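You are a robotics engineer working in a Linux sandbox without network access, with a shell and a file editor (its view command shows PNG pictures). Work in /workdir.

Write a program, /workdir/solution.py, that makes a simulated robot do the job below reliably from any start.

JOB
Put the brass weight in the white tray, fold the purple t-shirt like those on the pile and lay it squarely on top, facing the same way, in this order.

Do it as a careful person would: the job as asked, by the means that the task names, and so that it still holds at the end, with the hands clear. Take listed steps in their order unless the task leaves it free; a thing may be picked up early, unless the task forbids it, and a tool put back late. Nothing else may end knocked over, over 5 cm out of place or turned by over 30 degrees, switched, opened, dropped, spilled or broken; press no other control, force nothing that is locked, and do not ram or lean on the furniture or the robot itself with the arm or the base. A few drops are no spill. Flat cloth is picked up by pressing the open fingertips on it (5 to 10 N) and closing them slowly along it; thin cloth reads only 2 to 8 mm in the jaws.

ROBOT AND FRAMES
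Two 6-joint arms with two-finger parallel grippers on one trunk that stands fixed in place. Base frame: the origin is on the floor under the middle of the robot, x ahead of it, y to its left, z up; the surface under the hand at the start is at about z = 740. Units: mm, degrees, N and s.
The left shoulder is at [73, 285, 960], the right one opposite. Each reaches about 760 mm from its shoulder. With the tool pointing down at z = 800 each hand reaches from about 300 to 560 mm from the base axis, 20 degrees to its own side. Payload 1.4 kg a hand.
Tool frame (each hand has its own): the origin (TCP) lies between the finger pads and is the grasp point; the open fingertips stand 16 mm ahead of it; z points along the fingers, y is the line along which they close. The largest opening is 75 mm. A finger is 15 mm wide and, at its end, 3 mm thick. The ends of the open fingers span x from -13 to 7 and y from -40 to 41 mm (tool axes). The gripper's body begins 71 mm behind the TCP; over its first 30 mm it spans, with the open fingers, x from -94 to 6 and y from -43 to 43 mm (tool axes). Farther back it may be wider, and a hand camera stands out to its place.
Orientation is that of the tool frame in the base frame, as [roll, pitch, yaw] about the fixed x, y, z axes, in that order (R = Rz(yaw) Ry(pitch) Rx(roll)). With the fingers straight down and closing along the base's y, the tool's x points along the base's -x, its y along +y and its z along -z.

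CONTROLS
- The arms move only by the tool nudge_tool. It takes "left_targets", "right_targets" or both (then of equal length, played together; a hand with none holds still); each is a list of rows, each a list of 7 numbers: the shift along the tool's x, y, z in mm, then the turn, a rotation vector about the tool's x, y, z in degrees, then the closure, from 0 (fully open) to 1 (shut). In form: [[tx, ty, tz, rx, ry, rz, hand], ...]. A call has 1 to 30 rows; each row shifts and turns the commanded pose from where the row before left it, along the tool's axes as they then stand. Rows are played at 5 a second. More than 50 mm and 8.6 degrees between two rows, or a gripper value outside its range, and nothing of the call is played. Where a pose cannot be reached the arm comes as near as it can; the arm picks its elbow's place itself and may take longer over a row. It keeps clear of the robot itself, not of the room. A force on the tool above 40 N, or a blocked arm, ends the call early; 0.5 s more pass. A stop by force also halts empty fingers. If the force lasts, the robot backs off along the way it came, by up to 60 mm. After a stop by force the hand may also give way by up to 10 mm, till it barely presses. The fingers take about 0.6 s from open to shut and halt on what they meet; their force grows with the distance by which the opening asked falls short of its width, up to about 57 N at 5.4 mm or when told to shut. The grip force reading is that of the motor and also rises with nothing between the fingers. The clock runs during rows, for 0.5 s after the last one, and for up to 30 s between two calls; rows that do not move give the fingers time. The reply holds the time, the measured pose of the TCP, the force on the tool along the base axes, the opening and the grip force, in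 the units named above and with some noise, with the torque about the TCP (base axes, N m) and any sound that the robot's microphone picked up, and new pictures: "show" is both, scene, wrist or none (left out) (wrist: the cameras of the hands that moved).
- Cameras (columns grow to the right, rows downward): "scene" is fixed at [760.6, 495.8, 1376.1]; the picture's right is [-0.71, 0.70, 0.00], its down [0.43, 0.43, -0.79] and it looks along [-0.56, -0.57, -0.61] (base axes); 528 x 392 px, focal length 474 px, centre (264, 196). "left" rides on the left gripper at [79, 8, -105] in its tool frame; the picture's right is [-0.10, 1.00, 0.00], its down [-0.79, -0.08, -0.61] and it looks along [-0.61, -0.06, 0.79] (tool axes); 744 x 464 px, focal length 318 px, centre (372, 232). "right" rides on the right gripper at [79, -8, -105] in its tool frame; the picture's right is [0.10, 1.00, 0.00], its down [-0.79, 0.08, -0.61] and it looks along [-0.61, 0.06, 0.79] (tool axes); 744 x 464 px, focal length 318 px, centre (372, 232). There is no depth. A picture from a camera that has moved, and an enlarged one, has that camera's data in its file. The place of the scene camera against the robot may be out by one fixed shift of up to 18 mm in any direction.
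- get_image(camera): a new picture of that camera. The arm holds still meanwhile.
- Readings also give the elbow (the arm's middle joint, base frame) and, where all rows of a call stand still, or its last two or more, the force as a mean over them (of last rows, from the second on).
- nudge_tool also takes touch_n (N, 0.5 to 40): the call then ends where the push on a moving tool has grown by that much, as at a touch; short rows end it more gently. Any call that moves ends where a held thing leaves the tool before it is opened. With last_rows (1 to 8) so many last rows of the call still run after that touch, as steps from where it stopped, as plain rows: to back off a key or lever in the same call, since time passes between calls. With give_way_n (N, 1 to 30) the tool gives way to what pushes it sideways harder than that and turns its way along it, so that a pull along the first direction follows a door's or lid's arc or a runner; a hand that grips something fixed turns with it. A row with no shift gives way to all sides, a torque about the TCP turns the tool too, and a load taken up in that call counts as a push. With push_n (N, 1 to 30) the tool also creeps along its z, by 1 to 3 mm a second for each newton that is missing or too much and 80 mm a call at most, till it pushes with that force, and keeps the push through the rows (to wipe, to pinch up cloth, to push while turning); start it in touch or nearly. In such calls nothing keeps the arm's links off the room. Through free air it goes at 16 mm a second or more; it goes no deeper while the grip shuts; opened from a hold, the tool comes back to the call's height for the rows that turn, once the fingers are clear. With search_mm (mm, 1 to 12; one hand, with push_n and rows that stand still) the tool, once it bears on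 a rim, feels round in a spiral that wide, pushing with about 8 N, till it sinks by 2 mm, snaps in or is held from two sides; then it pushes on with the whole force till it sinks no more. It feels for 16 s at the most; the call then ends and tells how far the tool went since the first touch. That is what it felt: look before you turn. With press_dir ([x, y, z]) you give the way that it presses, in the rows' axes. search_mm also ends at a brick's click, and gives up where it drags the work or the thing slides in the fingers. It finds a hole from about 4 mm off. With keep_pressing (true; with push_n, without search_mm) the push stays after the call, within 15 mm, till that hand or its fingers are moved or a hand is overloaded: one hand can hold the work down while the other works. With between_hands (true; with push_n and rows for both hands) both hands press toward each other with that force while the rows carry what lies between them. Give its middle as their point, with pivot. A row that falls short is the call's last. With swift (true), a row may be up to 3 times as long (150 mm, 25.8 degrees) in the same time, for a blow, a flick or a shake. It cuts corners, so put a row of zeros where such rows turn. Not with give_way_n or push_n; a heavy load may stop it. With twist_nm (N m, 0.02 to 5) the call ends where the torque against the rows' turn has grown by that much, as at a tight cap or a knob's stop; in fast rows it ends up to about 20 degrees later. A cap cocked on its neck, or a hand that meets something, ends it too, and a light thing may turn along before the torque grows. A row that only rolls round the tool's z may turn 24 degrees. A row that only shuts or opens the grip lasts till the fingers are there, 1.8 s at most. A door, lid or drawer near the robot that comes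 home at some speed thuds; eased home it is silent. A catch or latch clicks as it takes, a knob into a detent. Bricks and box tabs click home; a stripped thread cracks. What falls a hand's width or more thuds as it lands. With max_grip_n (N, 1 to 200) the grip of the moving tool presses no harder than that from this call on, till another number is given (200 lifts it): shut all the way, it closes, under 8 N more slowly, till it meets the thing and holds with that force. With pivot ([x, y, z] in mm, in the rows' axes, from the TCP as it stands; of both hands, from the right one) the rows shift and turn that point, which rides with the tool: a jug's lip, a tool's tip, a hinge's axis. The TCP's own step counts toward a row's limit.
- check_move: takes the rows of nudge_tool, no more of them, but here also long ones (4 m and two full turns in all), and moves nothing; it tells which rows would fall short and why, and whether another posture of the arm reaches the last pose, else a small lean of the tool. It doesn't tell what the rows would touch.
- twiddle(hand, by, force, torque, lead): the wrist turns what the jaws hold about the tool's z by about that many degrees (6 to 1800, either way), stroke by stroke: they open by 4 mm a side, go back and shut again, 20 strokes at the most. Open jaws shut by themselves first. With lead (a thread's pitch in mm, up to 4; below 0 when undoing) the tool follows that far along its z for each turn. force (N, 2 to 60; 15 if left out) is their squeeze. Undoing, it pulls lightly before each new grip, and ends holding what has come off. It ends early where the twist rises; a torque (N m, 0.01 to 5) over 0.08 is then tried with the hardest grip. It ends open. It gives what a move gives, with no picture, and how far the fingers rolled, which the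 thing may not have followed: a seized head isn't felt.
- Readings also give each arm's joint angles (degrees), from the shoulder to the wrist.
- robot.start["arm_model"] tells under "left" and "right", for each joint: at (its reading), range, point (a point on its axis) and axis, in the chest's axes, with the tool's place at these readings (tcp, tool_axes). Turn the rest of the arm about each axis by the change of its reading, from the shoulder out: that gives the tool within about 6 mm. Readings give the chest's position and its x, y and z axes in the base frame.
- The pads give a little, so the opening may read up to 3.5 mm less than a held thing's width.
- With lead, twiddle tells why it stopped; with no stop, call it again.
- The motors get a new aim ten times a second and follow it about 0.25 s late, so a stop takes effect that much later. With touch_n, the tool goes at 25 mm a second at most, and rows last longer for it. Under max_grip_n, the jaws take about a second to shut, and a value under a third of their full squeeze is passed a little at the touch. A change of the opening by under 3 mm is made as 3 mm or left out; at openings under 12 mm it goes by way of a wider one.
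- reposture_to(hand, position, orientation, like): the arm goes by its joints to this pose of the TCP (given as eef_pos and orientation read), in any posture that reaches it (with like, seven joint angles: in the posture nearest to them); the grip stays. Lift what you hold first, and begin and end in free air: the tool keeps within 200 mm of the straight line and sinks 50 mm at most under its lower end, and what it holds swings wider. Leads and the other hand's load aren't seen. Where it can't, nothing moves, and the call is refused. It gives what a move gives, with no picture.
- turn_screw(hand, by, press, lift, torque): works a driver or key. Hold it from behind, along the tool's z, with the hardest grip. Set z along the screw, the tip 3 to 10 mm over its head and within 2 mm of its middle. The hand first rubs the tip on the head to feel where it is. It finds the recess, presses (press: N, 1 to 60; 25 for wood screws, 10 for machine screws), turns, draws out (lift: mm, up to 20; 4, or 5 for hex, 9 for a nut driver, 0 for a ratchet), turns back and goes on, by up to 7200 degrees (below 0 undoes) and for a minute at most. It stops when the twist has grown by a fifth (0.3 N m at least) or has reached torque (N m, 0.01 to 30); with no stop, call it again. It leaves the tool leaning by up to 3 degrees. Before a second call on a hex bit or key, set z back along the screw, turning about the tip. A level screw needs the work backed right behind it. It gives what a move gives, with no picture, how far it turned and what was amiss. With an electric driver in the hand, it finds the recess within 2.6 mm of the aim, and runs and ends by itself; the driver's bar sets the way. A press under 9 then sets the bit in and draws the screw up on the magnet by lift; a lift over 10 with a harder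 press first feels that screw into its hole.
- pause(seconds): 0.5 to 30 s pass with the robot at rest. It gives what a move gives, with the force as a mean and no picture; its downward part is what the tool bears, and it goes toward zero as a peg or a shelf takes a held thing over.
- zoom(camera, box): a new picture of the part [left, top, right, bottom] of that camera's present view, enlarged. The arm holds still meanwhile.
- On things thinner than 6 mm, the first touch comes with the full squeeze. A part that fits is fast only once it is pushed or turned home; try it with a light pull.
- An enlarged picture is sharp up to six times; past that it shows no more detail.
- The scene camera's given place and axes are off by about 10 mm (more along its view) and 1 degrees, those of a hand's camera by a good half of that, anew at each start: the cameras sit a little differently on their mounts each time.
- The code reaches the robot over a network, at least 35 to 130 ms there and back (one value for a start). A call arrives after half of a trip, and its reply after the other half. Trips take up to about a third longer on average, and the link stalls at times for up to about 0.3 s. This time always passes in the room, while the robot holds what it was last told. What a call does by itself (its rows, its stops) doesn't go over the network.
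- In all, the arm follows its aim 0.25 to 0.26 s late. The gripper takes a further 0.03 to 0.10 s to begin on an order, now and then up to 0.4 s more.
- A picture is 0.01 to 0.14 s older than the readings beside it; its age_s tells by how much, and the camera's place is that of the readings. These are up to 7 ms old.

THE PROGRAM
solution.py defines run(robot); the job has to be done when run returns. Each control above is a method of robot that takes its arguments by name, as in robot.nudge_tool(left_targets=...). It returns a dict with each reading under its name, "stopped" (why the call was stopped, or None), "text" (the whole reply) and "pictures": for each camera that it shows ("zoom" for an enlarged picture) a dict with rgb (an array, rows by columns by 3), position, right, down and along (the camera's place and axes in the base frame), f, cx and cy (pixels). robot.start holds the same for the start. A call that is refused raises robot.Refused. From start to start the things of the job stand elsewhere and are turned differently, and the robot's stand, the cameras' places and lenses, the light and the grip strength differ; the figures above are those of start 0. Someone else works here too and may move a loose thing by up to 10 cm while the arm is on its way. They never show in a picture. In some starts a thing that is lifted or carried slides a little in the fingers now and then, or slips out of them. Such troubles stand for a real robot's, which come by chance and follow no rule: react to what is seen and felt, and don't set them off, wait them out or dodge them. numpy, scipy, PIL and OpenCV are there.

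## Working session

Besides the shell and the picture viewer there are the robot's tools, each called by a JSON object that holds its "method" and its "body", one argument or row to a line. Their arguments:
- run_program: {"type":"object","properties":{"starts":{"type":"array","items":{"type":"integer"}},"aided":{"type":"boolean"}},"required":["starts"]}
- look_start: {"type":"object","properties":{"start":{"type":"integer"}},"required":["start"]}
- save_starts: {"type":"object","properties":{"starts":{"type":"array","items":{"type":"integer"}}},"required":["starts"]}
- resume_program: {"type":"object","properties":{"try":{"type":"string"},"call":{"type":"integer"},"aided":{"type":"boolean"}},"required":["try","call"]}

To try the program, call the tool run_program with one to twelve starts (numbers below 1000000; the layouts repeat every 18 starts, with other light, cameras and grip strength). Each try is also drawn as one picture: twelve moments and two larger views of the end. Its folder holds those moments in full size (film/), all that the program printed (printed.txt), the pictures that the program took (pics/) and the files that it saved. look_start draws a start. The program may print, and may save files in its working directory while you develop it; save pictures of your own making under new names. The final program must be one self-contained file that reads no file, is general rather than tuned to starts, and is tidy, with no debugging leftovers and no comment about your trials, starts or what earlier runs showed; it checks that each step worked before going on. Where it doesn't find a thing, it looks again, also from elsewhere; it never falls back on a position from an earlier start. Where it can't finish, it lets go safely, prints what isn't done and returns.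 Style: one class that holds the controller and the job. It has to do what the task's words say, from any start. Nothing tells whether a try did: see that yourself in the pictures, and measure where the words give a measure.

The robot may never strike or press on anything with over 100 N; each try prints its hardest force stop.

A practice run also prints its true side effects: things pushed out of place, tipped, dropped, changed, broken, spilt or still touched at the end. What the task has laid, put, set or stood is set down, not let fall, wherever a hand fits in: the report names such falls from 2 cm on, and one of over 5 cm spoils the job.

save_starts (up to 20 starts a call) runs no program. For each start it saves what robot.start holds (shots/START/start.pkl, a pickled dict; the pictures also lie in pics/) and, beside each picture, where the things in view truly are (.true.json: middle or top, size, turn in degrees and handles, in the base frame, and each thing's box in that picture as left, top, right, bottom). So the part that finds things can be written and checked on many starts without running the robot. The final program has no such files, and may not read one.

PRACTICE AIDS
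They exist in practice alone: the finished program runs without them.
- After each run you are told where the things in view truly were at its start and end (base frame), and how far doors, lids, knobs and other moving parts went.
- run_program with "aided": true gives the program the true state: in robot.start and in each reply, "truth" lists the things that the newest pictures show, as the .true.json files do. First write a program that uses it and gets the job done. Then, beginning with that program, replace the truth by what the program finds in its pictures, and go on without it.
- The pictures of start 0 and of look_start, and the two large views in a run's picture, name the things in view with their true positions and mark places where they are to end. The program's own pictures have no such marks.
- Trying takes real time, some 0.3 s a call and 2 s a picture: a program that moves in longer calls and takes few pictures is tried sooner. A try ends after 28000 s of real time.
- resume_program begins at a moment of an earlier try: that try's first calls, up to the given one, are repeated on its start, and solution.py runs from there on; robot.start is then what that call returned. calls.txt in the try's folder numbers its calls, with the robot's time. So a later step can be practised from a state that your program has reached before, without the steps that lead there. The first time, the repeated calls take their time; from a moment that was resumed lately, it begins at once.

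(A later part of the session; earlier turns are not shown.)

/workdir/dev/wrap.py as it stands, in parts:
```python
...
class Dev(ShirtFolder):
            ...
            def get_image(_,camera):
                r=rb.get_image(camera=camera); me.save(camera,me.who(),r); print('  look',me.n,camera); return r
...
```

```bash
cd /workdir; sed -n 560,860p dev/job.py
```

```text
                    seen.append([u - 49.5 + columns[rows <= rows.min() + 1].mean(), v - 44.5 + rows.min()])
            if len(seen) == 2:
                fit = least_squares(lambda error: (project(view, ends - error @ self.axes(view)) - seen).ravel(),
                                    np.zeros(3))
                if abs(fit.fun).max() < 5 and np.linalg.norm(fit.x) < 30:
                    self.mount_error[hand] = fit.x

    def calibrate_arms(self):
        """Find by how much each joint's reading is off, from how the hand cameras see the spread shirt."""
        shirt = self.find("shirt", self.see_shirt, chain([self.look("scene")], self.views(RIGHT, (380, -300))))
        middle = place(shirt, 230, 0, TABLE)
        sights = []
        for swivel, lean, height in ((-24, 0, 240), (0, 24, 150), (24, 0, 220), (0, -8, 170)):
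            ways = {}
            for hand in HANDS:
                way = (middle - ARM_BASE[hand]) * FLAT
                back = np.clip(150, np.linalg.norm(way) - 420, np.linalg.norm(way) - 300) + lean
                spot = middle - about_z(heading(way) + swivel / 2) @ X * back + height * Z
                ways[hand] = [(spot, pointing_down(heading(way) + swivel, lean), 75), (None,)]
            self.travel(ways)
            for hand in HANDS:
                view = self.look(hand)
                pose = self.see_shape(view, SHIRT, shirt[2] + np.array([-8, 0, 8]), shirt, radius=800, trust=0.13)
                if pose is not None:
                    sights.append((HANDS.index(hand), joint_effects(hand, *self.read(hand)), view, pose))
        usual = joint_effects(RIGHT, ARM_BASE[RIGHT] + [340, 0, -190], pointing_down(0))[:, :3]

        def misses(guess):
            errors, true = guess[:12].reshape(2, 6), shirt + guess[12:]
            # The joints' errors mostly cancel at the fingertips in a usual working posture.
            parts = [errors.ravel() / 4, (errors @ usual).ravel() / 4.5, guess[12:] / [25, 25, 1.2]]
            for arm, effects, view, pose in sights:
                tilt_x, tilt_y, too_high = view["error"]
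                shift = place(true, *within(pose, view["apex"]), view["apex"][2] - too_high) - view["apex"]
                miss = (errors[arm] @ effects - [*shift, tilt_x, tilt_y, true[2] - pose[2]]) / [10, 10, 10, 1, 1, 1]
                parts.append(miss / (1 + miss @ miss / 12)**0.35)
            return np.concatenate(parts)

        self.joint_error = dict(zip(HANDS, least_squares(misses, np.zeros(15)).x[:12].reshape(2, 6)))
        self.note('joints', len(sights), *[e.round(1) for e in self.joint_error.values()])  #DEV
        self.aim = {hand: (*self.corrected(hand, *self.sent[hand]), 75) for hand in HANDS}

    def views(self, hand, around):
        """Views of the table: as the cameras stand, and then from several places above a point."""
        yield from map(self.look, (hand, "scene"))
        for shift in ((-40, 0), (-40, 130), (-40, -130), (90, 0)):
            spot = np.array([around[0] + shift[0], around[1] + shift[1], TABLE + 230])
            rotation = pointing_down(heading(spot - ARM_BASE[hand]) / 2)
            self.travel({hand: [(spot, rotation, None if self.holds(hand) else 75)]})
            yield from map(self.look, (hand, "scene"))

    def find(self, name, see, views):
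        for view in views:
            found = see(view)
            if found is not None:
                return found
        raise RuntimeError(f"the {name} was not found")

    @staticmethod
    def see_shape(view, shape, yaws, near=None, least=0.5, **options):
        pose, score = rough_pose(view, shape, yaws, near)
        return fine_pose(view, shape, pose, **options) if score > least else None

    def see_pile(self, view):
        return self.see_shape(view, PILE, range(-40, 41, 10), least=1.5)  # a part of the spread shirt scores less

    def see_shirt(self, view):
        return self.see_shape(view, SHIRT, range(-48, 33, 8))

    @staticmethod
    def see_tray(view):
        trays = [(area, middle) for middle, width, length, area, ground
                 in patches(view, despeckled(view["white"]), TRAY_FLOOR + 10, view["ground"] | view["purple"])
                 if 65 < width < 125 and 90 < length < 150 and area > 4500 and ground > 0.5]
        return max(trays, key=lambda tray: tray[0])[1] if trays else None

    def see_weight(self, view, floor=TABLE):
        """About the point on which the weight stands, which may be on the pile."""
        found = [((in_print < 0.1, area), middle) for middle, width, length, area, in_print
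                 in patches(view, view["brass"], floor + 12, view["orange"])
                 if 22 < width < 65 and length < 95 and area > 500]
        if not found:
            return None
        middle = max(found, key=lambda weight: weight[0])[1]
        raised = on_plane(view, project(view, middle), PILE_TOP + 8)
        return (raised if (abs(within(self.pile, raised) - [PILE_MIDDLE, 0]) < [108, 88]).all() else middle) - 12 * Z

    def weight_is_in_tray(self, view):
        tray, spot = self.see_tray(view), self.see_weight(view, TRAY_FLOOR)
        return tray is not None and spot is not None and np.linalg.norm((spot - tray) * FLAT) < 42

    @staticmethod
    def size_up_weight(view, spot):
        """Where the weight stands as the hand has to reach for it: its foot's width tells the true distance."""
        rows, columns = np.nonzero(despeckled(view["brass"]))
        points = on_plane(view, np.c_[columns, rows] + 0.5, spot[2])
        rays = points[np.linalg.norm(points - spot, axis=1) < 42] - view["position"]
        axes = about_z(heading(spot - view["position"]))
        ahead, aside, down = (rays @ axes).T
        depth = -down[0] + np.clip(10 - down[0] * (WEIGHT_FOOT / np.ptp(aside) - 1), -22, 6)
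        rim = np.array([ahead.min(), (aside.min() + aside.max()) / 2, down[0]]) * depth / -down[0]
        return view["position"] + axes @ (rim + 20 * X)

    # The weight

    def grasp_weight(self, hand, spot, beyond):
        """Come down over the weight, following it if it has moved, and take it by its knob."""
        height = 130
        for _ in range(6):
            rotation = self.stance(hand, spot + 20 * Z, heading(spot - ARM_BASE[hand]), 8)
            if rotation is None:
                return False
            self.travel({hand: [(spot + height * Z, rotation, 60), (spot + 62 * Z,)]})
            view = self.look(hand)
            seen = self.see_weight(view)
            if seen is None:
                return False
            seen = self.size_up_weight(view, seen)
            shift, spot = np.linalg.norm(seen - spot), seen
            height = 80 if shift < 35 else 110
            if shift < 10:
                break
        goal = spot + (self.aim[hand][0] - self.measured(hand)[0] + (4 - beyond) * rotation[:, 0]) * FLAT
        if not self.move({hand: [(goal + 50 * Z,), (goal + 12 * Z,)]}, speed=80):
            return False
        self.set_opening([hand], 0)
        return 8 < self.width(hand) < 48

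    def carry_weight(self, hand, spot):
        """Carry the weight over the pile's height to above a point."""
        tip, rotation, _ = self.aim[hand]
        swing = about_z(heading(spot - ARM_BASE[hand]) - heading(tip - ARM_BASE[hand]))
        height = (PILE_TOP + 55) * Z
        way = [(tip * FLAT + height,), (spot * FLAT + height, swing @ rotation)]
        return self.move({hand: way}) and self.holds(hand)

    def set_weight_down(self, hand, spot):
        lag = (self.aim[hand][0] - self.measured(hand)[0]) * FLAT
        if self.move({hand: [(spot + lag / 2 + 50 * Z,)]}, speed=120):
            self.move({hand: [(spot + lag / 2 + 9 * Z,)]}, speed=50)
        self.set_opening([hand], max(38, self.width(hand) + 12))

    def rise(self, hand, opening=None):
        tip = self.aim[hand][0]
        self.move({hand: [(None, None, opening), (tip * FLAT + max(tip[2], TABLE + 140) * Z,)]})

    def put_weight_in_tray(self):
        beside_pile = place(self.pile, PILE_MIDDLE - 60, 150, TABLE)
        for beyond in (0, 0, -6, 6, 0, -6, 6, 0):
            tray = self.find("tray", self.see_tray, self.views(LEFT, beside_pile))
            spot = self.find("weight", self.see_weight, self.views(LEFT, (380, 0)))
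            if np.linalg.norm((spot - tray) * FLAT) < 42:
                return
            hand = LEFT if self.stance(LEFT, spot + 20 * Z, heading(spot - ARM_BASE[LEFT])) is not None else RIGHT
            goal = tray if hand == LEFT else place(self.pile, PILE_MIDDLE - 60, -165, TABLE)
            if self.grasp_weight(hand, spot, beyond) and self.carry_weight(hand, goal):
                if hand == LEFT:
                    goal = self.find("tray", self.see_tray, self.views(LEFT, tray)) * FLAT + TRAY_FLOOR * Z
                self.set_weight_down(hand, goal)
                self.rise(hand)
            else:
                self.rise(hand, 60)
            if hand == RIGHT:
                self.park(RIGHT)
            elif self.weight_is_in_tray(self.look(LEFT)):
                return
        raise RuntimeError("the weight could not be put in the tray")

    def park(self, *hands):
        self.travel({hand: [(np.array([330, 380 * SIDE[hand] - 70, TABLE + 200]), pointing_down(0), 75)]
                     for hand in hands})

    # The shirt

    def press(self, points, opening):
        """Lift the open fingertips a little and press them on the cloth at these points."""
        for _ in range(2):
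            ways = {hand: [(self.aim[hand][0] * FLAT + (TABLE + 50) * Z, None, opening), (None,)]
                    + [(point * FLAT + (TABLE + z) * Z,) for z in (50, 32, 20, 11, 3, -3, -9, -9)]
                    for hand, point in points.items()}
            if self.move(ways, speed=100):
                return
        raise RuntimeError("the fingers met something above the cloth")

    def slide(self, hand, point, rotation, opening, shift):
        """Press on the cloth and draw it over the table."""
        self.travel({hand: [(point + 50 * Z, rotation, opening)]})
        self.press({hand: point}, opening)
        goal = self.measured(hand)[0] + shift
        self.move({hand: [(self.aim[hand][0] + 6 * Z,)]})
        for _ in range(5):  # the soft arm bends before the fingers follow
            missing = (goal - self.measured(hand)[0]) @ shift / (shift @ shift)
            if missing > 0.2:
                self.move({hand: [(self.aim[hand][0] + missing * shift,)]}, speed=60)
        self.move({hand: [(self.aim[hand][0] + (self.measured(hand)[0] - self.aim[hand][0]) * FLAT,)]}, speed=60)
        self.rise(hand)

    def pinch(self, grips, gauge, opening, tolerance):
        """Pinch up both layers of the shirt. grips gives each hand's point and rotation, and gauge tells
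        from the hands' views how their fingertips still have to shift."""
        if any(rotation is None for _, rotation in grips.values()):
            raise RuntimeError("the shirt is out of reach")
        self.travel({hand: [(point + 90 * Z, rotation, opening), (point + 45 * Z,)]
                     for hand, (point, rotation) in grips.items()})
        views = {hand: self.look(hand) for hand in grips}
        for view in views.values():
            view["apex"][2] = TABLE + 10
        points = {hand: grips[hand][0] + shift for hand, shift in gauge(views, 0).items()}
        for attempt in range(4):
            unsure = points
            for allowed in [tolerance] * 3 + [10] * 3:
                points.update(unsure)
                self.press(unsure, opening)
                shifts = gauge({hand: self.look(hand) for hand in points}, attempt)
                unsure = {hand: points[hand] + 0.9 * shift for hand, shift in shifts.items()
                          if allowed < np.linalg.norm(shift) < 70}
                if not unsure:
                    break
            if len(grips) > 1: self.mark('pressed')  #DEV
            # A slight bob makes each step of the closing last one row.
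            openings = [*np.arange(opening - 6, 11.9, -6), 0, 0, 0]
            self.move({hand: [(self.aim[hand][0] - 0.3 * (i % 2) * Z, None, width)
                              for i, width in enumerate(openings, 1)] for hand in points})
            if len(grips) > 1: self.mark('closed')  #DEV
            least = TWO_LAYERS if attempt < 2 else TWO_LAYERS / 2
            points = {hand: point for hand, point in points.items() if self.thickness(hand) < least}
            if not points:
                return
            opening = 40
            self.move({hand: [(self.aim[hand][0] + 22 * Z,), (None, None, opening)] for hand in points})
        raise RuntimeError("the cloth could not be pinched up")

    def thickness(self, hand):
        """The thickness of the cloth in the jaws, with the pads' give added."""
        return self.width(hand) + self.readings[hand + "_grip_force"] / 32 if self.holds(hand) else 0.0

    def pinch_hem(self, shirt, yaw):
        """Pinch the hem with the left hand; gives the point of the shirt that is held."""
        outward = about_z(shirt[2]) @ -X
        inset = 10 + 16 * abs(np.sin(np.radians(yaw - shirt[2])))
        taken = np.array([inset, HEM_GRIP])

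        def gauge(views, attempt):
            seen = edge_beyond(views[LEFT], outward)
            if seen is None:
                return {LEFT: np.zeros(3)}
            taken[0] = seen
            return {LEFT: (seen - inset - 4 * attempt) * outward}

        point = place(shirt, *taken, TABLE)
        self.pinch({LEFT: (point, self.stance(LEFT, point, yaw))}, gauge, 34, 7)
        return taken

    def pinch_shoulder(self, shirt, yaw):
        """Pinch the shoulder with the right hand; gives the point of the shirt that is held."""
        taken = np.array([412.0, SHOULDER_GRIP])

        def gauge(views, attempt):
            view = views[RIGHT]
            seen = fine_pose(view, SHIRT, shirt, 130, touching=True)
            if seen is None:
                return {RIGHT: np.zeros(3)}
            taken[:] = within(seen, view["apex"])
            return {RIGHT: (place(seen, 412 - 4 * attempt, SHOULDER_GRIP, 0) - view["apex"]) * FLAT}

        point = place(shirt, *taken, TABLE)
        self.pinch({RIGHT: (point, self.stance(RIGHT, point, yaw, freedom=10))}, gauge, 34, 5)
        return taken

    def find_shirt(self):
        """Find the spread shirt from above its hem, and draw the hem closer if the left hand can't reach it."""
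        shirt = self.find("shirt", self.see_shirt, self.views(RIGHT, (380, -300)))
        for _ in range(4):
            corner = place(shirt, 40, 135, TABLE)
            yaw = heading(corner - ARM_BASE[LEFT])
            self.travel({LEFT: [(np.array([320, 0, TABLE + 150]), pointing_down(yaw, 10), 14), (corner + 110 * Z,)]})
            shirt = self.find("shirt", self.see_shirt, map(self.look, (LEFT, "scene", RIGHT)))
            hem = place(shirt, 28, HEM_GRIP - 12, TABLE)
            if self.stance(LEFT, hem, heading(hem - ARM_BASE[LEFT])) is not None:
                return shirt
            corner = place(shirt, 25, 135, TABLE)
            rotation = self.stance(LEFT, corner, yaw)
            if rotation is None:
                break
            self.slide(LEFT, corner, rotation, 20, about_z(shirt[2]) @ [-8, 50, 0])
        raise RuntimeError("the shirt is out of reach")

    def take_fold_line(self, shirt):
        """Take the hem with the left hand and the shoulder with the right.

        Gives for each hand the point of the shirt that it holds and its yaw against the shirt.
        """
        point = place(shirt, 25, HEM_GRIP, TABLE)
        yaw = heading(point - ARM_BASE[LEFT])
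        hem = self.pinch_hem(shirt, yaw)

        # Drawing the hem in brings the shoulder within the right hand's reach and makes room for that arm.
        hold = np.array([245, max(point[1] + 60, -150), TABLE + 90])
        swing = heading(place(shirt, 415, HEM_GRIP, 0) - hold)
        self.travel({LEFT: [(point + 34 * Z,), (hold, turn(-50 * X) @ pointing_down(yaw + swing - shirt[2]))],
                     RIGHT: [(None,), (np.array([450, -380, TABLE + 190]), pointing_down(10, 10), 14)]}, speed=150)
```

```bash
cd /workdir; sed -n 860,1125p dev/job.py
```

```text
                     RIGHT: [(None,), (np.array([450, -380, TABLE + 190]), pointing_down(10, 10), 14)]}, speed=150)
        drawn = self.find("shirt", self.see_shirt, map(self.look, (RIGHT, "scene")))
        point = place(drawn, 412, SHOULDER_GRIP, TABLE)
        right_yaw = (drawn[2] + heading(point - ARM_BASE[RIGHT])) / 2
        self.travel({RIGHT: [(point + 90 * Z, pointing_down(right_yaw))]})
        closer = fine_pose(self.look(RIGHT), SHIRT, drawn, 160)
        drawn = drawn if closer is None else closer
        shoulder = self.pinch_shoulder(drawn, right_yaw)
        return {LEFT: (hem, yaw - shirt[2]), RIGHT: (shoulder, right_yaw - drawn[2])}

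    def fold_sides(self):
        """Fold the spread shirt into a strip beside the pile; gives about where the strip lies."""
        shirt = self.find_shirt()
        held = self.take_fold_line(shirt)
        pile_edge = min(place(self.pile, along, -128, 0)[1] for along in (226, 455))
        strip = np.array([np.clip(shirt[0] - 78, 260, 305), min(pile_edge, -45) - 90, 0.0])
        reach = {hand: held[hand][0][1] + RIGHT_FOLD[hand] for hand in HANDS}

        def line(*stages):
            """Waypoints by the share of the way back to the right fold, the added height and the lean."""
            ways = {hand: [] for hand in HANDS}
            for back, share, rise, lean in stages:
                for hand, ((along, across), yaw) in held.items():
                    tip = place(strip, along + 14 * (hand == RIGHT), across - back * (reach[hand] + 25),
                                TABLE + 16 + share * (reach[hand] - 16) + rise)
                    if hand == LEFT:
                        rotation = turn(-lean * X) @ pointing_down(max(yaw, np.interp(lean, [0, 70], [yaw, -25])), 8)
                    else:
                        rotation = self.reachable(hand, tip, pointing_down(yaw, 0, 20 * back), 6)
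                        tip[2] += max(0, TABLE + 38 - (tip + rotation @ (HAND_HULL[0, :3] - TIP))[2])
                    ways[hand].append((tip, rotation))
            return ways

        self.carry({LEFT: [(self.aim[LEFT][0] + 30 * Z,)], RIGHT: [(self.aim[RIGHT][0] + 110 * Z,)]})
        self.carry(line(*[(0, 1, 182, 55)] * 3))
        self.carry(line((0.5, 1, 100, 66), (1, 1, 0, 68)), 150)
        self.carry(line(*[(part, part, 0, 30 + 38 * part) for part in (0.75, 0.5, 0.25, 0)]), 150)
        self.set_opening(HANDS, 30, 1)
        self.travel({LEFT: [(self.aim[LEFT][0] + [0, 30, 70],)], RIGHT: [(self.aim[RIGHT][0] + [0, 10, 70],)]})
        return strip

    def bring_strip_in(self, strip):
        """Draw the strip closer if the left hand would have to lean its camera onto the pile to reach it."""
        self.travel({LEFT: [(place(strip, 110, 170, TABLE + 200), pointing_down(-35, 20), 75),
                            (place(self.pile, PILE_MIDDLE - 40, 0, PILE_TOP + 90), pointing_down(self.pile[2] - 15))],
                     RIGHT: [(place(strip, 250, -110, TABLE + 200), pointing_down(15, 20), 75),
                             (place(strip, 100, -75, TABLE + 200), pointing_down(15, 0))]})
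        way = next(way for way in range(0, 400, 5)
                   if self.leeway(LEFT, place(strip, 215 - way, 65, TABLE - 12), pointing_down(-90, 22)) > 10)
        if way <= 15:
            return strip
        way = min(way, strip[0] - 205)
        self.slide(RIGHT, place(strip, 95, 5, TABLE), pointing_down(0), 75, -way * X)
        return strip - way * X

    def measure_pile(self):
        """Look at the pile from close above."""
        for _ in range(3):
            spot = place(self.pile, PILE_MIDDLE - 40, 0, PILE_TOP + 60)
            self.travel({LEFT: [(spot, pointing_down(self.pile[2] - 15), 75)]})
            seen = self.see_shape(self.look(LEFT), PILE, self.pile[2] + np.array([-8, 0, 8]), self.pile, trust=3)
            self.note('pile', seen, self.pile)  #DEV
            if seen is None:
                self.pile = self.find("pile", self.see_pile, self.views(LEFT, (400, 120)))
                continue
            moved, self.pile = within(self.pile, place(seen, PILE_MIDDLE, 0, 0)) - [PILE_MIDDLE, 0], seen
            if np.linalg.norm(moved) < 35:
                return

    def measure_strip(self, strip):
        """Look down on the strip. Gives its pose and its shape as it came out."""
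        self.travel({RIGHT: [(place(strip, 75, -75, TABLE + 240), pointing_down(15, 0), 75)]})
        self.mark('strip')  #DEV
        for camera in (RIGHT, "scene"):
            view = self.look(camera)
            pose, score = rough_pose(view, STRIP, range(-16, 17, 4), strip)
            pose = fine_pose(view, STRIP, pose, trust=3)
            if pose is None:
                continue
            points = view["edges"]
            sides = [points[(abs(points[:, 0] - 215) < 195) & (abs(points[:, 1] - 88 * side) < 32)] for side in (1, -1)]
            self.note('strip', camera, score, view['fit'], [len(s) for s in sides])  #DEV
            if score > 0.5 and min(map(len, sides)) > 20:
                halves = []
                for sign, side in zip((1, -1), sides):
                    edge = least_squares(lambda line: np.polyval(line, side[:, 0]) - side[:, 1], [0, 88 * sign],
                                         loss="cauchy", f_scale=3).x
                    halves.append([(along, np.polyval(edge, along)) for along in (0, 432)]
                                  + [(along, sign * across) for along, across in NECK[1:]])
                self.note('edges', np.array([h[:2] for h in halves])[..., 1].ravel())  #DEV
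                return pose, garment(halves[0], STRIP["rim_z"], STRIP["print_z"], halves[1])
        raise RuntimeError("the shirt's sides did not fold under")

    def take_half_line(self, strip, shape):
        """Pinch both edges of the strip halfway along it, squarely opposite each other."""
        ahead, left = about_z(strip[2])[:, :2].T
        edges = {LEFT: np.interp(HALF_LINE, *shape["outline"][:-3:-1].T),
                 RIGHT: np.interp(HALF_LINE, *shape["outline"][:2].T)}

        def gauge(views, attempt):
            gaps = {hand: print_beyond(view, ahead, SIDE[hand] * left) for hand, view in views.items()}
            gaps = [gap + HALF_LINE - (PRINT_AT - 60) + 2 * SIDE[hand] for hand, gap in gaps.items() if gap is not None]
            gaps = [gap for gap in gaps if gap < min(gaps) + 26]  # a partly hidden print seems farther off
            along = np.mean(gaps) if gaps and len(views) == 2 else 0.0
            skew = (self.measured(LEFT)[0] - self.measured(RIGHT)[0]) @ ahead
            self.note('skew', round(skew, 1), np.round(gaps, 1))  #DEV
            if len(gaps) == 2:
                skew = 0.7 * skew + 0.3 * (gaps[1] - gaps[0])
            insets = {hand: edge_beyond(view, SIDE[hand] * left) for hand, view in views.items()}
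            if insets.get(LEFT, 0) is None and insets.get(RIGHT) is not None:  # the pile hides the left edge
                insets[LEFT] = (edges[LEFT] - edges[RIGHT] - insets[RIGHT]
                                - (self.measured(LEFT)[0] - self.measured(RIGHT)[0]) @ left)
            shifts = {}
            for hand, inset in insets.items():
                across = 0.0 if inset is None else inset - HALF_INSET - 2 * attempt
                self.note('half', hand[0].upper(), round(along, 1), inset and round(inset))  #DEV
                shifts[hand] = (along * (abs(along) > 4) * ahead
                                + SIDE[hand] * (across * (abs(across) > 5) * left - skew / len(views) * ahead))
            return shifts

        grips = {}
        for hand, lean in ((LEFT, 22), (RIGHT, 32)):
            point = place(strip, HALF_LINE - 15, edges[hand] - HALF_INSET * SIDE[hand] - 4, TABLE)
            # The finger on the collar's side has more cloth to draw, so it is set a little lower.
            rotation = pointing_down(strip[2] - 89 * SIDE[hand], lean, -1.5 * SIDE[hand])
            grips[hand] = point, self.reachable(hand, point - 12 * Z, rotation, 12, -rotation[:, 1])
        self.pinch(grips, gauge, 70, 2.2)

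    def judge_landing(self, seen_pile):
        """How far the collar is seen to lie ahead and to the left of its place, and whether a pleat narrows it."""
        if seen_pile is None:
            return np.zeros(2), False
        view = self.look_closely(place(seen_pile, 370, 0, PILE_TOP))
        contrasts, offsets = zip(*(fit_neckline(view, seen_pile, half_width) for half_width in (31, 38, 45, 52)))
        pleated = max(contrasts[:2]) > max(0.16, 1.05 * max(contrasts[2:]))
        return offsets[-1] * (contrasts[-1] > 0.08 and not pleated), pleated

    def lay_on_pile(self, strip):
        """Lift the strip by its half line, which folds it, and lay it on the pile from the collar backward."""
        tips = {hand: self.measured(hand)[0] for hand in HANDS}
        rotations = {hand: about_z(-strip[2]) @ self.aim[hand][1] for hand in HANDS}
        middle = np.r_[(tips[LEFT] + tips[RIGHT])[:2] / 2, strip[2]]
        half_span = within(middle, tips[LEFT])[1] + 13  # a slight pull keeps the fold taut
        pile = np.r_[place(self.pile, PILE_MIDDLE, -3, 0)[:2], self.pile[2]]
        seen_pile = self.see_shape(self.look("scene"), PILE, [pile[2]], self.pile)
        if seen_pile is None:  # the arms hide it by now
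            seen_pile = self.see_pile(self.with_masks(self.robot.start["pictures"]["scene"]))

        hover = place(pile, 142, 0, PILE_TOP + 215)
        over = 142 - np.clip(np.linalg.norm(hover - half_span * Y - ARM_BASE[RIGHT]) - 722, 0, 35)
        # To reach far, the hands pitch about the fold where they can, since turning them would bend it.
        pitch = np.clip((np.linalg.norm(hover * FLAT) - 520) / 14, 0, 10)

        def pair(pose, *stages, twist=0.0, inward=20.0):
            """Waypoints as (along pose, height). Leaning inward keeps the hanging sides tucked in."""
            ways = {hand: [] for hand in HANDS}
            facing = about_z(pose[2] + twist)
            for (along, z), hand in product(stages, HANDS):
                tip = place(pose, along, 0, z) + half_span * SIDE[hand] * facing[:, 1]
                lean = turn(-pitch * (along > 0) * Y) @ turn(-SIDE[hand] * inward * (z > PILE_TOP + 60) * X)
                rotation = facing @ lean @ rotations[hand]
                toward = np.cross(rotation[:, 2], tip - ARM_BASE[hand] + 120 * Z)
                ways[hand].append((tip, self.reachable(hand, tip, rotation, 6, toward)))
            return ways

        def lay(end, **hold):
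            """Let the hanging shirt come to rest over the pile's far edge, then draw it back and down."""
            self.carry(pair(pile, (over - 15, PILE_TOP + 255), *[(over, PILE_TOP + 215)] * 6, **hold), 160)
            self.carry(pair(pile, (100, PILE_TOP + 185), (-10, PILE_TOP + 110), (end, PILE_TOP + 26), **hold), 120)

        self.carry(pair(middle, (0, TABLE + 120), (0, TABLE + 296)), 150)
        end, twist = -104, -1
        lay(end, twist=twist)
        for allowed in (17, 20, 23):
            (ahead, left), pleated = self.judge_landing(seen_pile)
            if not pleated and abs(left) < allowed and abs(ahead) < allowed + 4:
                break
            twist, inward = twist - np.clip(left / 5, -3, 5), 0 if pleated else 20
            self.carry(pair(pile, (-10, PILE_TOP + 115), (90, PILE_TOP + 200), inward=inward), 120)
            lay(end - np.clip(ahead / 3, -5, 10), twist=twist, inward=inward)
        self.set_opening(HANDS, 30, 1)
        back = about_z(pile[2]) @ -X
        self.travel({hand: [(tip - 25 * rotation[:, 2] + 10 * back,), (tip + [-20, 40 * SIDE[hand], 90],)]
                     for hand, (tip, rotation, _) in self.aim.items()})

    def fold_onto_pile(self, near):
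        strip, shape = self.measure_strip(near)
        self.measure_pile()
        self.take_half_line(strip, shape)
        self.lay_on_pile(strip)

    def lies_on_pile(self, view):
        """Whether the folded shirt covers the pile squarely, with no cloth beside it."""
        top = self.see_shape(view, FOLDED, [self.pile[2]], self.pile, least=1.5, trust=3)
        if top is None:
            return False
        off_middle = abs(within(self.pile, place(top, PILE_MIDDLE, 0, 0)) - [PILE_MIDDLE, 0]).max()
        grid = table_grid(PILE_TOP, 5)
        cloth = grid[sample(view, despeckled(view["purple"], 3), grid) > 0.5]
        stray_area = (outline_offsets(PILE["outline"], within(top, cloth))[0] > 25).sum() * 5**2
        return off_middle < 25 and abs(top[2] - self.pile[2]) < 10 and stray_area < 400

    # The job

    def survey(self):
        """Take the hands away from the pile; gives a view of it and of the tray from above."""
        self.travel({LEFT: [(place(self.pile, 260, 150, PILE_TOP + 160), pointing_down(-30, 15), 75),
                            (place(self.pile, 250, 0, PILE_TOP + 160), pointing_down(self.pile[2], -12))],
                     RIGHT: [(place(self.pile, 260, -200, PILE_TOP + 160), pointing_down(40, 20), 75),
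                             (np.array([330, -350, TABLE + 200]), pointing_down(0))]})
        self.mark('end')  #DEV
        view = self.look(LEFT)
        self.travel({LEFT: [(place(self.pile, 280, 170, PILE_TOP + 160), pointing_down(0))]})
        return view

    def let_go(self):
        """Set down whatever is held and raise the hands."""
        ways = {}
        for hand in filter(self.holds, HANDS):
            tip = self.aim[hand][0]
            over_pile = (abs(within(self.pile, tip) - [PILE_MIDDLE, 0]) < [125, 105]).all()
            ways[hand] = [(tip * FLAT + (PILE_TOP + 20 if over_pile else TABLE + 22) * Z,)]
        with suppress(RuntimeError):
            self.move(ways, speed=80)
        for hand in HANDS:
            with suppress(RuntimeError):
                self.set_opening([hand], 50)
                self.rise(hand)

    def with_second_try(self, step, *arguments):
        try:
            return step(*arguments)
        except RuntimeError as trouble:
            print(f"Trying once more: {trouble}.")
            self.let_go()
            self.park(*HANDS)
            return step(*arguments)

    def mark(self, tag): pass  #DEV
    def note(self, *a): pass  #DEV
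    def work(self):
        weight, shirt = "put the weight in the tray", "fold the shirt and lay it squarely on the pile"
        to_do = [weight, shirt]
        try:
            self.calibrate_cameras()
            self.pile = self.find("pile", self.see_pile, self.views(LEFT, (400, 120)))
            self.calibrate_arms()
            self.park(RIGHT)
            self.with_second_try(self.put_weight_in_tray)
            to_do.remove(weight)
            self.measure_pile()
            strip = self.bring_strip_in(self.with_second_try(self.fold_sides))
            self.with_second_try(self.fold_onto_pile, strip)
            view = self.survey()
            if self.lies_on_pile(view):
                to_do.remove(shirt)
            if not (self.weight_is_in_tray(view) or self.weight_is_in_tray(self.look(LEFT))):
                to_do.insert(0, weight)
        except Exception as trouble:
            print(f"Stopped: {trouble}.")
            self.let_go()
        print(f"Not done: {'; '.join(to_do)}." if to_do else "The job is done.")


def run(robot):
    ShirtFolder(robot).work()
```

```bash
cd /workdir; p=runs/037_start3083/pics; python dev/tile.py 500 3 $p/082_right.png $p/084_left.png $p/087_left.png $p/088_right.png $p/090_left.png $p/091_right.png $p/094_left.png $p/095_right.png $p/097_left.png $p/098_right.png $p/101_scene.png $p/106_zoom.png $p/111_zoom.png; cat dev/tile.py
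```

```text
import sys,cv2,numpy as np,os
def tile(files,out,w=640,cols=3):
    ims=[]
    for f in files:
        im=cv2.imread(f) if isinstance(f,str) else f
        im=cv2.resize(im,(w,int(round(w*im.shape[0]/im.shape[1]))),interpolation=cv2.INTER_AREA if im.shape[1]>w else cv2.INTER_CUBIC)
        if isinstance(f,str): cv2.putText(im,'/'.join(f.split('/')[-3:]).replace('pics/','').replace('runs/','').replace('.png',''),(4,16),0,0.5,(0,255,0),1)
        ims.append(im)
    rows=[]
    for r in range(0,len(ims),cols):
        R=ims[r:r+cols]; h=max(i.shape[0] for i in R)
        R=[np.pad(i,((0,h-i.shape[0]),(0,0),(0,0))) for i in R]+[np.zeros((h,w,3),np.uint8)]*(cols-len(R))
        rows.append(np.hstack(R))
    cv2.imwrite(out,np.vstack(rows))
if __name__=='__main__':
    tile(sys.argv[3:],'/workdir/dev/t.png',int(sys.argv[1]),int(sys.argv[2]))
```

View /workdir/dev/t.png

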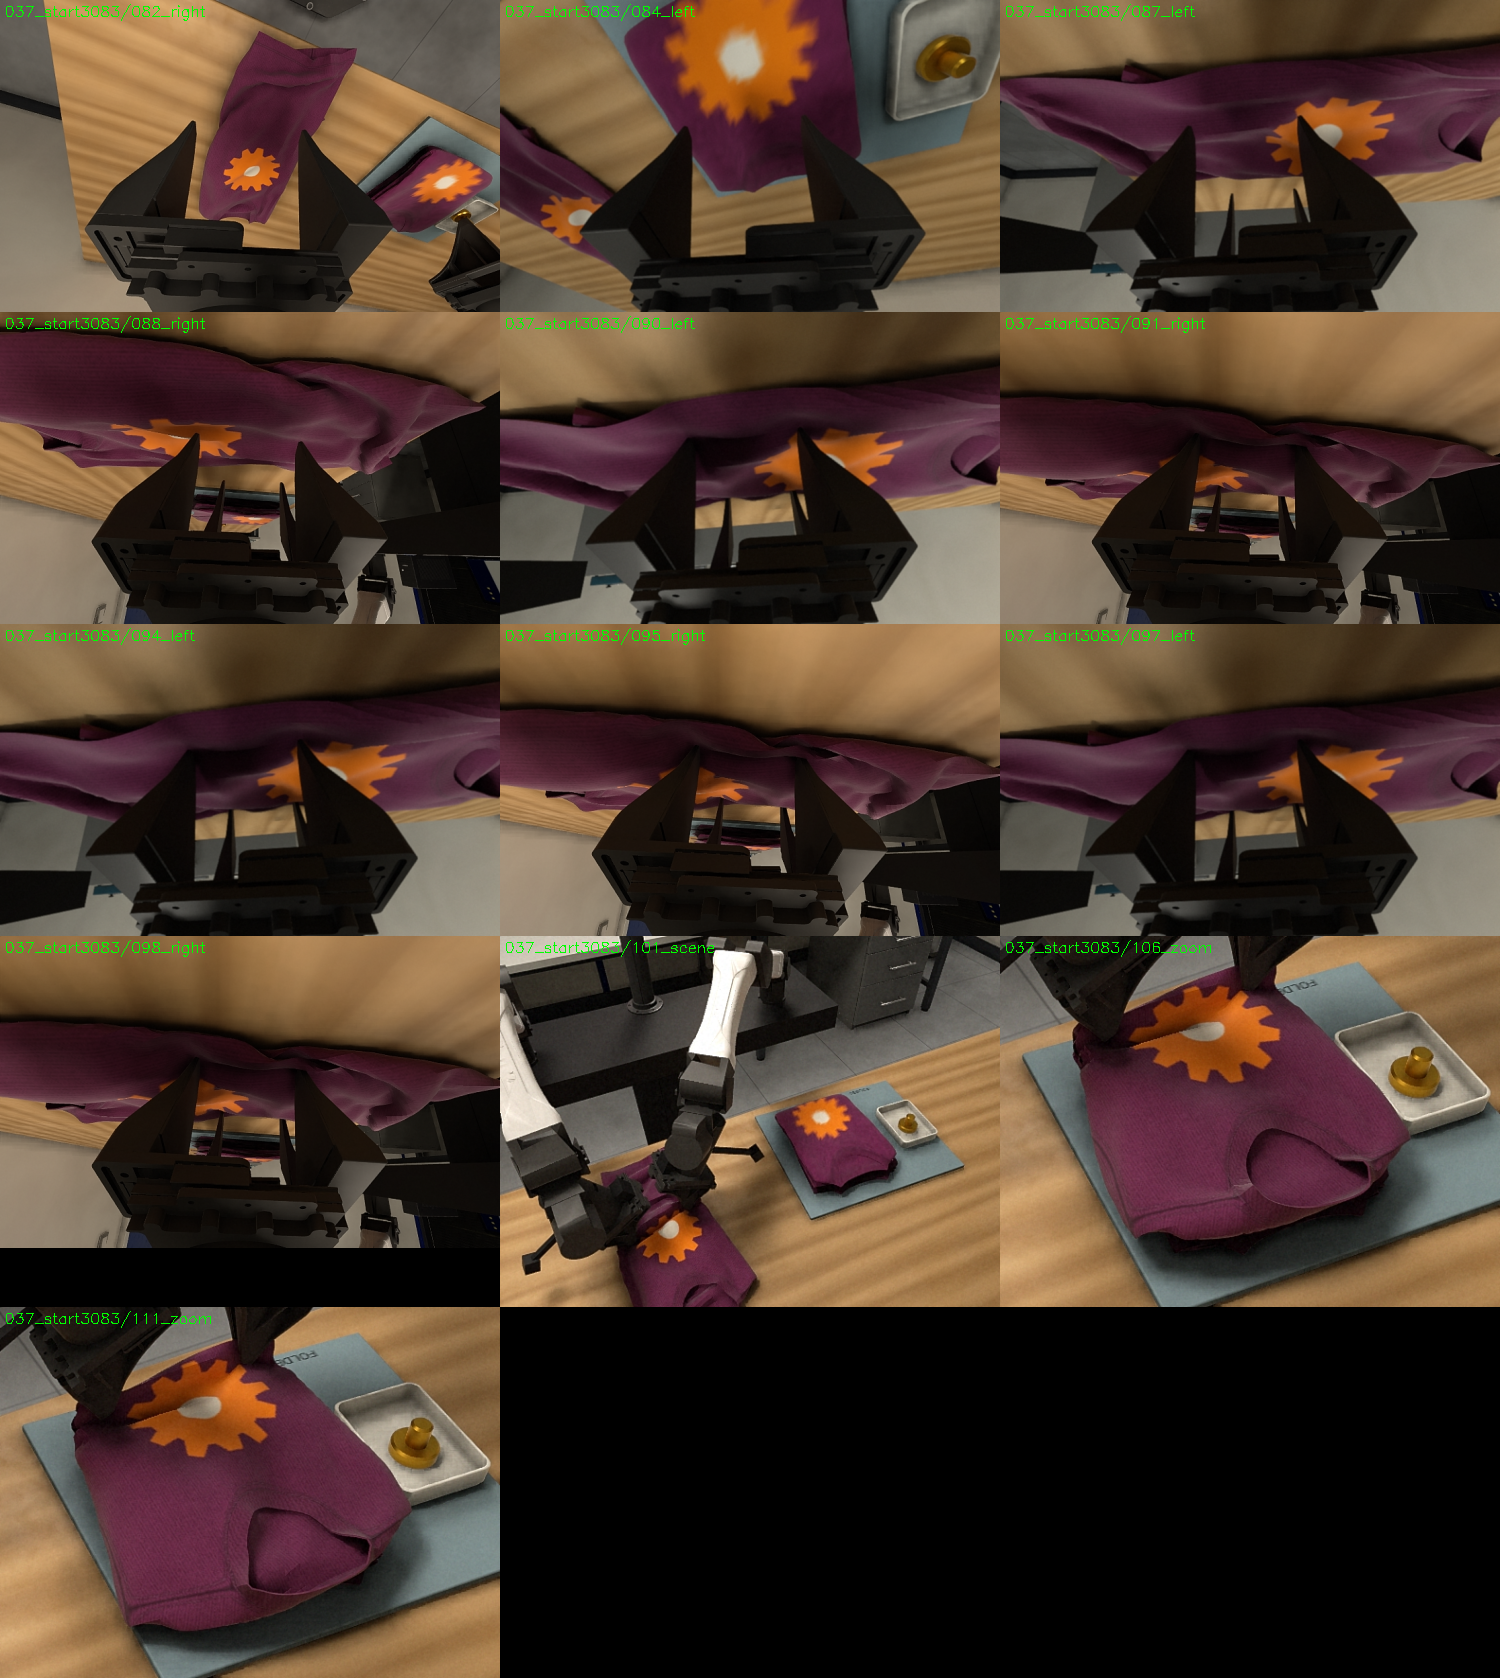

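```bash
cd /workdir; ls runs/037_start3083; sed -n 95,118p runs/037_start3083/calls.txt | cut -c1-260; ls dev; cat runs/037_start3083/pics/101_scene.json | head -c 800
```

```text
calls.txt
film
film.png
pics
printed.txt
solution.py
95 132.0 s nudge_tool
96 136.4 s nudge_tool
97 136.5 s get_image
98 138.2 s nudge_tool
__pycache__
blank.png
cal
cal1.py
cal2.py
calx.py
caly.py
calz.py
co.py
cog.py
col.py
collar.py
crop.py
cw.py
ed.py
endv.py
ev.py
exp.py
far.py
fin.py
final.py
fw.py
hang.py
jl.py
job.py
job_v19.py
job_v24.py
job_v27.py
job_v28.py
job_v30.py
job_v31.py
job_v32.py
job_v33.py
job_v37.py
lat.py
lay.py
lib.py
m_left.png
m_right.png
m_scene.png
meas.py
mk.py
mont.py
moved.py
pb.py
pb2.py
per.py
probe2.py
probe3.py
probe_an.py
pt.py
reg.py
relay.py
rl.py
seq.py
seq2.py
seq3.py
seq4.py
skew.py
slip.py
sv.py
t.png
t1.py
t2.png
t2.py
t3.py
t4.py
t5.py
t6.py
t7.py
tile.py
tl.sh
top.py
tv.py
v2.py
vis.py
way.py
wrap.py
wt.py
wv.py
x29.py
z2.py
zs.py
zz.py
{"position": [944.6, -180.9, 1436.3], "right": [0.4305, 0.9026, 0.0], "down": [0.6401, -0.3053, -0.7051], "along": [-0.6364, 0.3035, -0.7092], "f": 457.6, "cx": 264.0, "cy": 196.0, "age_s": 0.092}
```

```bash
cd /workdir; cat dev/relay.py; cat dev/wrap.py; cat dev/jl.py; cat dev/final.py
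```

```text
import sys,glob,pickle; sys.path.insert(0,'/workdir/dev')
from job import *
def make(k,pile,variants):
  def run(robot):
    s=ShirtFolder.__new__(ShirtFolder); s.robot=robot; s.readings=robot.pause(seconds=0.5)
    s.joint_error=pickle.load(open(sorted(glob.glob(f'/workdir/runs/02[4-7]_start{k}/s/*_end.pkl'))[-1],'rb'))['je']
    s.sent={h:s.read(h) for h in HANDS}; s.aim={h:(*s.measured(h),0) for h in HANDS}
    tips={h:s.aim[h][0] for h in HANDS}; mid=(tips[LEFT]+tips[RIGHT])/2; d=about_z(pile[2])
    v=robot.get_image(camera='scene')['pictures']['scene']; c=np.array([*pile[:2],830.])+40*d[:,0]; half=v['f']*np.array([230,230])/((c-v['position'])@v['along'])
    box=np.clip(project(v,c)+[-half,half],0,[528,392]).astype(int).ravel().tolist(); R0={h:s.aim[h][1] for h in HANDS}
    for lean,extra,top in variants:
        def pair(*st):
            return {h:[(tips[h]+d@[a+103,extra*SIDE[h]*(z>60),z-26],d@turn(-SIDE[h]*(lean if z<240 else top)*(z>60)*X)@d.T@R0[h]) for a,z in st] for h in HANDS}
        s.carry(pair((-10,115),(90,200)),120); s.carry(pair((127,255),*[(142,215)]*6),160); robot.zoom(camera='scene',box=box)
        s.carry(pair((100,185),(-10,110),(-103,26)),120); robot.zoom(camera='scene',box=box)
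  return run
import sys,os,pickle,traceback; sys.path.insert(0,'/workdir/dev')
import job
from job import *
from lib import startno,tolog,thing
import v2
class Dev(ShirtFolder):
    n=0; truth=None; marks=None
    def save(s,cam,tag,r):
        s.n+=1; os.makedirs('s',exist_ok=True); pic=r['pictures'][cam]; s.truth=r.get('truth')
        pickle.dump(dict(cam=cam,tag=tag,pic=pic,truth=s.truth,aim=dict(s.aim),wood=s.wood,mount=s.mount_error,rig=s.mount,je=s.joint_error,true={h:s.measured(h) for h in HANDS},pile=s.pile,state={k:v for k,v in s.readings.items() if k.startswith(('left_','right_','time'))}),open(f's/{s.n:03d}_{cam}_{tag}.pkl','wb'))
        cv2.imwrite(f's/{s.n:03d}_{cam}_{tag}.png',pic['rgb'][:,:,::-1])
    def who(s):
        return [f.name for f in traceback.extract_stack() if f.filename.endswith('job.py') and f.name not in('move','travel','carry','play','look','find','views','<dictcomp>','<genexpr>','set_opening')][-1]
    def look(s,cam):
        rb=s.robot; me=s
        class R:
            def get_image(_,camera):
                r=rb.get_image(camera=camera); me.save(camera,me.who(),r); print('  look',me.n,camera); return r
        s.robot=R()
        try: return super().look(cam)
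        finally: s.robot=rb
    def mark(s,tag):
        if s.marks is not None and tag not in s.marks: return True
        s.save('scene',tag,s.robot.get_image(camera='scene')); sh=thing(s.truth or [],'purple t-shirt')
        if tag in('landed',):
            v=s.robot.start['pictures']['scene']; c=place(s.pile,340,0,790); uv=project(v,c); r=v['f']*190/((c-v['position'])@v['along'])
            box=[int(x) for x in np.clip([*(uv-[r,.75*r]),*(uv+[r,.75*r])],0,[528,392]*2)]
            r=s.robot.zoom(camera='scene',box=box); r['pictures']['scene']=r['pictures']['zoom']; s.save('scene',tag+'Z',r); s.zoomed=r['pictures']['zoom']
        if tag in('closedd',): [s.save(h,tag+'W',s.robot.get_image(camera=h)) for h in HANDS]
        print('LOOK',tag,sh and {k:(np.array(v).astype(int).tolist() if k!='lies_open' else v) for k,v in sh[0].items() if k not in('name','box')})
        return True
    def note(s,*a): print('NOTE',*a)
    def play(s,steps,**kw):
        g=min(v2.gap(*[st.get(h,s.aim[h]) for h in HANDS]) for st in steps[::-2])
        e=super().play(steps,**kw); r=s.readings
        print(f"{s.who():12s} t={r['time']:.0f} n={len(steps)} gap={g[0] if g[0]>25 else g}",*[f"| {h[0]} {s.measured(h)[0].round().astype(int)} d={(s.measured(h)[0]-steps[-1][h][0]).round().astype(int)} tilt={np.degrees(np.arccos(-s.measured(h)[1][2,2])):.0f} F={np.round(r[h+'_contact_force']).astype(int)} w={r[h+'_gripper_width']} g={r[h+'_grip_force']:.0f}" for h in steps[0]])
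        if e: print('ENDED',e,[l for l in r['text'].split('\n') if 'reach' in l])
        if 'thud' in r['text']: print('SOUND thud')
        return e
def runner(V=None,marks=None,job_=None):
    def run(robot):
        tolog(); v=(V or {}).get(startno(),{}); print(v); job.P.update(v)
        try:
            d=Dev(robot); d.marks=marks; (job_ or Dev.work)(d)
        except Exception: print('EXC',traceback.format_exc()[-900:])
    return run
import sys,time; runs=sys.argv[1:]; sys.argv=sys.argv[:1]; sys.path.insert(0,'/workdir/dev')
from co import *
for run in runs:
  for d in sorted(glob.glob(f'/workdir/runs/{run}_start*')):
    k=int(d.split('start')[-1]); z=sorted(glob.glob(d+'/pics/*zoom.png')); sc=sorted(glob.glob(d+'/pics/*scene.png'))
    s=ShirtFolder.__new__(ShirtFolder); s.wood=dict(scene=wood_tint(pic(sc[0])))
    o=max([o for o in alls(k) if 'folded' in o['name']],key=lambda o:o['centre'][2]); pp=np.array([*o['centre'][:2],o['yaw']+90]); pp[:2]=place(pp,-340,0,0)[:2]
    sp=s.see_shape(s.with_masks(pic(sc[-1])),PILE,[pp[2]],pp)
    if sp is None: sp=s.see_pile(s.with_masks(pic(sc[0])))
    out=[]
    for f in z:
        s.look_closely=lambda p:s.with_masks(pic(f)); t=time.time(); a,b=s.judge_landing(sp); out.append((*a.astype(int).tolist(),'PLEAT'*bool(b)))
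    print(k,out,end='; ')
print(time.time()-t)
s=''.join(l for l in open('/workdir/dev/job.py') if not l.rstrip().endswith('#DEV'))
assert "P[" not in s.replace("TIP[","").replace("STRIP[","") and 'mark(' not in s and 'note(' not in s and 'P.get' not in s
compile(s,'s','exec'); open('/workdir/solution.py','w').write(s); print([(i+1,len(l)) for i,l in enumerate(s.split('\n')) if len(l)>120],s.count('\n'))
```

```bash
cd /workdir; sed -n 60,100p runs/037_start3083/calls.txt | tr '\n' ';'; cat > solution.py <<'E'
def run(robot):
    r=robot.start
    print({k:v for k,v in r.items() if k.endswith(('width','grip_force','eef_pos','orientation'))})
    r=robot.get_image(camera='scene')
    for o in r.get('truth',[]):
        if o['name'].startswith('purple'): print({k:v for k,v in o.items() if k!='box'})
E
```

```text
60 66.9 s nudge_tool;61 68.1 s nudge_tool;62 70.7 s nudge_tool;63 73.4 s nudge_tool;64 76.2 s nudge_tool;65 77.2 s nudge_tool;66 78.3 s nudge_tool;67 81.9 s nudge_tool;68 82.9 s nudge_tool;69 83.0 s get_image;70 84.2 s nudge_tool;71 84.3 s get_image;72 87.9 s nudge_tool;73 88.0 s get_image;74 88.1 s get_image;75 90.8 s nudge_tool;76 90.9 s get_image;77 91.0 s get_image;78 94.1 s nudge_tool;79 94.2 s get_image;80 94.3 s get_image;81 97.4 s nudge_tool;82 97.5 s get_image;83 97.6 s get_image;84 107.6 s nudge_tool;85 107.7 s get_image;86 110.7 s nudge_tool;87 115.2 s nudge_tool;88 118.9 s nudge_tool;89 119.0 s zoom;90 122.8 s nudge_tool;91 125.4 s nudge_tool;92 129.0 s nudge_tool;93 129.1 s zoom;94 130.8 s nudge_tool;95 132.0 s nudge_tool;96 136.4 s nudge_tool;97 136.5 s get_image;98 138.2 s nudge_tool;
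```

{"method": "resume_program", "body": {
  "try": "037_start3083",
  "call": 84,
  "aided": true
}}

```text
start 3083: the program ran to its end; ended at 108 s after 1 calls; force stops 0; side effects: demo tee is still touched; picture: runs/038_start3083/film.png
truly, at the start (base frame, mm): brass weight middle [386.0, -4.0, 757.0], turned 71.0 degrees; white tray top [494.0, 400.0, 752.0], turned 86.0 degrees; purple t-shirt middle [579.0, -205.0, 742.0], its own corners (two of the hem, then the upper outer ends) [[348.0, -38.0, 742.0], [348.0, -371.0, 742.0], [694.0, -457.0, 743.0], [694.0, 48.0, 743.0]], the middle of its top edge [782.0, -205.0, 742.0], 100% lying open; folded purple t-shirt middle [476.0, 228.0, 779.0], turned -93.0 degrees; folded purple t-shirt middle [486.0, 228.0, 758.0], turned -96.0 degrees; shirt pile board middle [477.0, 283.0, 744.0], turned -94.0 degrees; white tray middle [494.0, 400.0, 759.0], turned -94.0 degrees
truly, at the end (base frame, mm): brass weight middle [500.0, 402.0, 769.0], turned 128.0 degrees; white tray top [494.0, 400.0, 752.0], turned 86.0 degrees; purple t-shirt middle [528.0, -143.0, 750.0], its own corners (two of the hem, then the upper outer ends) [[331.0, -129.0, 742.0], [368.0, -142.0, 742.0], [591.0, -101.0, 741.0], [619.0, -179.0, 753.0]], the middle of its top edge [703.0, -124.0, 747.0], 43% lying open; folded purple t-shirt middle [476.0, 228.0, 779.0], turned -93.0 degrees; folded purple t-shirt middle [486.0, 228.0, 758.0], turned -96.0 degrees; shirt pile board middle [477.0, 283.0, 744.0], turned -94.0 degrees
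{'left_eef_pos': [487.8, -79.1, 755.7], 'left_orientation': [179.3, 27.2, 96.0], 'left_gripper_width': 5.4, 'left_grip_force': 5.5, 'right_eef_pos': [506.4, -205.8, 765.8], 'right_orientation': [-173.6, 34.0, -84.9], 'right_gripper_width': 6.1, 'right_grip_force': 8.8}
{'name': 'purple t-shirt', 'centre': [528.0, -143.0, 750.0], 'corners': [[315.0, -60.0, 747.0], [335.0, -218.0, 746.0], [693.0, -210.0, 755.0], [664.0, -36.0, 757.0]], 'top_z': 780.0, 'own_corners': [[331.0, -129.0, 742.0], [368.0, -142.0, 742.0], [591.0, -101.0, 741.0], [619.0, -179.0, 753.0]], 'lies_open': 0.43, 'neck': [703.0, -124.0, 747.0]}
```

```bash
cd /workdir; cat > solution.py <<'E'
import numpy as np
def run(robot):
    r=robot.start
    print({k:v for k,v in r.items() if k.endswith(('width','grip_force'))})
    r=robot.get_image(camera='scene')
    for o in r.get('truth',[]):
        if o['name'].startswith('purple'):
            print({k:v for k,v in o.items() if k in('corners','neck')}); b=np.array(o['box'])+[-15,-15,15,15]
            robot.zoom(camera='scene',box=np.clip(b,0,[528,392]*2).astype(int).tolist())
E
```

```text
(no output)
```

{"method": "resume_program", "body": {
  "try": "037_start3083",
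  "call": 69,
  "aided": true
}}

```text
start 3083: the program crashed; ended at 83 s after 1 calls; force stops 0; side effects: none; picture: runs/039_start3083/film.png
truly, at the start (base frame, mm): brass weight middle [386.0, -4.0, 757.0], turned 71.0 degrees; white tray top [494.0, 400.0, 752.0], turned 86.0 degrees; purple t-shirt middle [579.0, -205.0, 742.0], its own corners (two of the hem, then the upper outer ends) [[348.0, -38.0, 742.0], [348.0, -371.0, 742.0], [694.0, -457.0, 743.0], [694.0, 48.0, 743.0]], the middle of its top edge [782.0, -205.0, 742.0], 100% lying open; folded purple t-shirt middle [476.0, 228.0, 779.0], turned -93.0 degrees; folded purple t-shirt middle [486.0, 228.0, 758.0], turned -96.0 degrees; shirt pile board middle [477.0, 283.0, 744.0], turned -94.0 degrees; white tray middle [494.0, 400.0, 759.0], turned -94.0 degrees
truly, at the end (base frame, mm): brass weight middle [500.0, 402.0, 769.0], turned 128.0 degrees; white tray top [494.0, 400.0, 752.0], turned 86.0 degrees; purple t-shirt middle [529.0, -140.0, 750.0], its own corners (two of the hem, then the upper outer ends) [[302.0, -130.0, 742.0], [341.0, -143.0, 742.0], [605.0, -97.0, 741.0], [634.0, -176.0, 753.0]], the middle of its top edge [720.0, -120.0, 743.0], 49% lying open; folded purple t-shirt middle [476.0, 228.0, 779.0], turned -93.0 degrees; folded purple t-shirt middle [486.0, 228.0, 758.0], turned -96.0 degrees; shirt pile board middle [477.0, 283.0, 744.0], turned -94.0 degrees; white tray middle [494.0, 400.0, 759.0], turned -94.0 degrees
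{'left_gripper_width': 74.9, 'left_grip_force': 0.1, 'right_gripper_width': 74.5, 'right_grip_force': 0.0}
{'corners': [[278.0, -68.0, 742.0], [309.0, -214.0, 751.0], [712.0, -203.0, 752.0], [684.0, -39.0, 748.0]], 'neck': [720.0, -120.0, 743.0]}
Traceback (most recent call last):
  File "solution.py", line 8, in run
    print({k:v for k,v in o.items() if k in('corners','neck')}); b=np.array(o['box'])+[-15,-15,15,15]
                                                                            ~^^^^^^^
KeyError: 'box'
```

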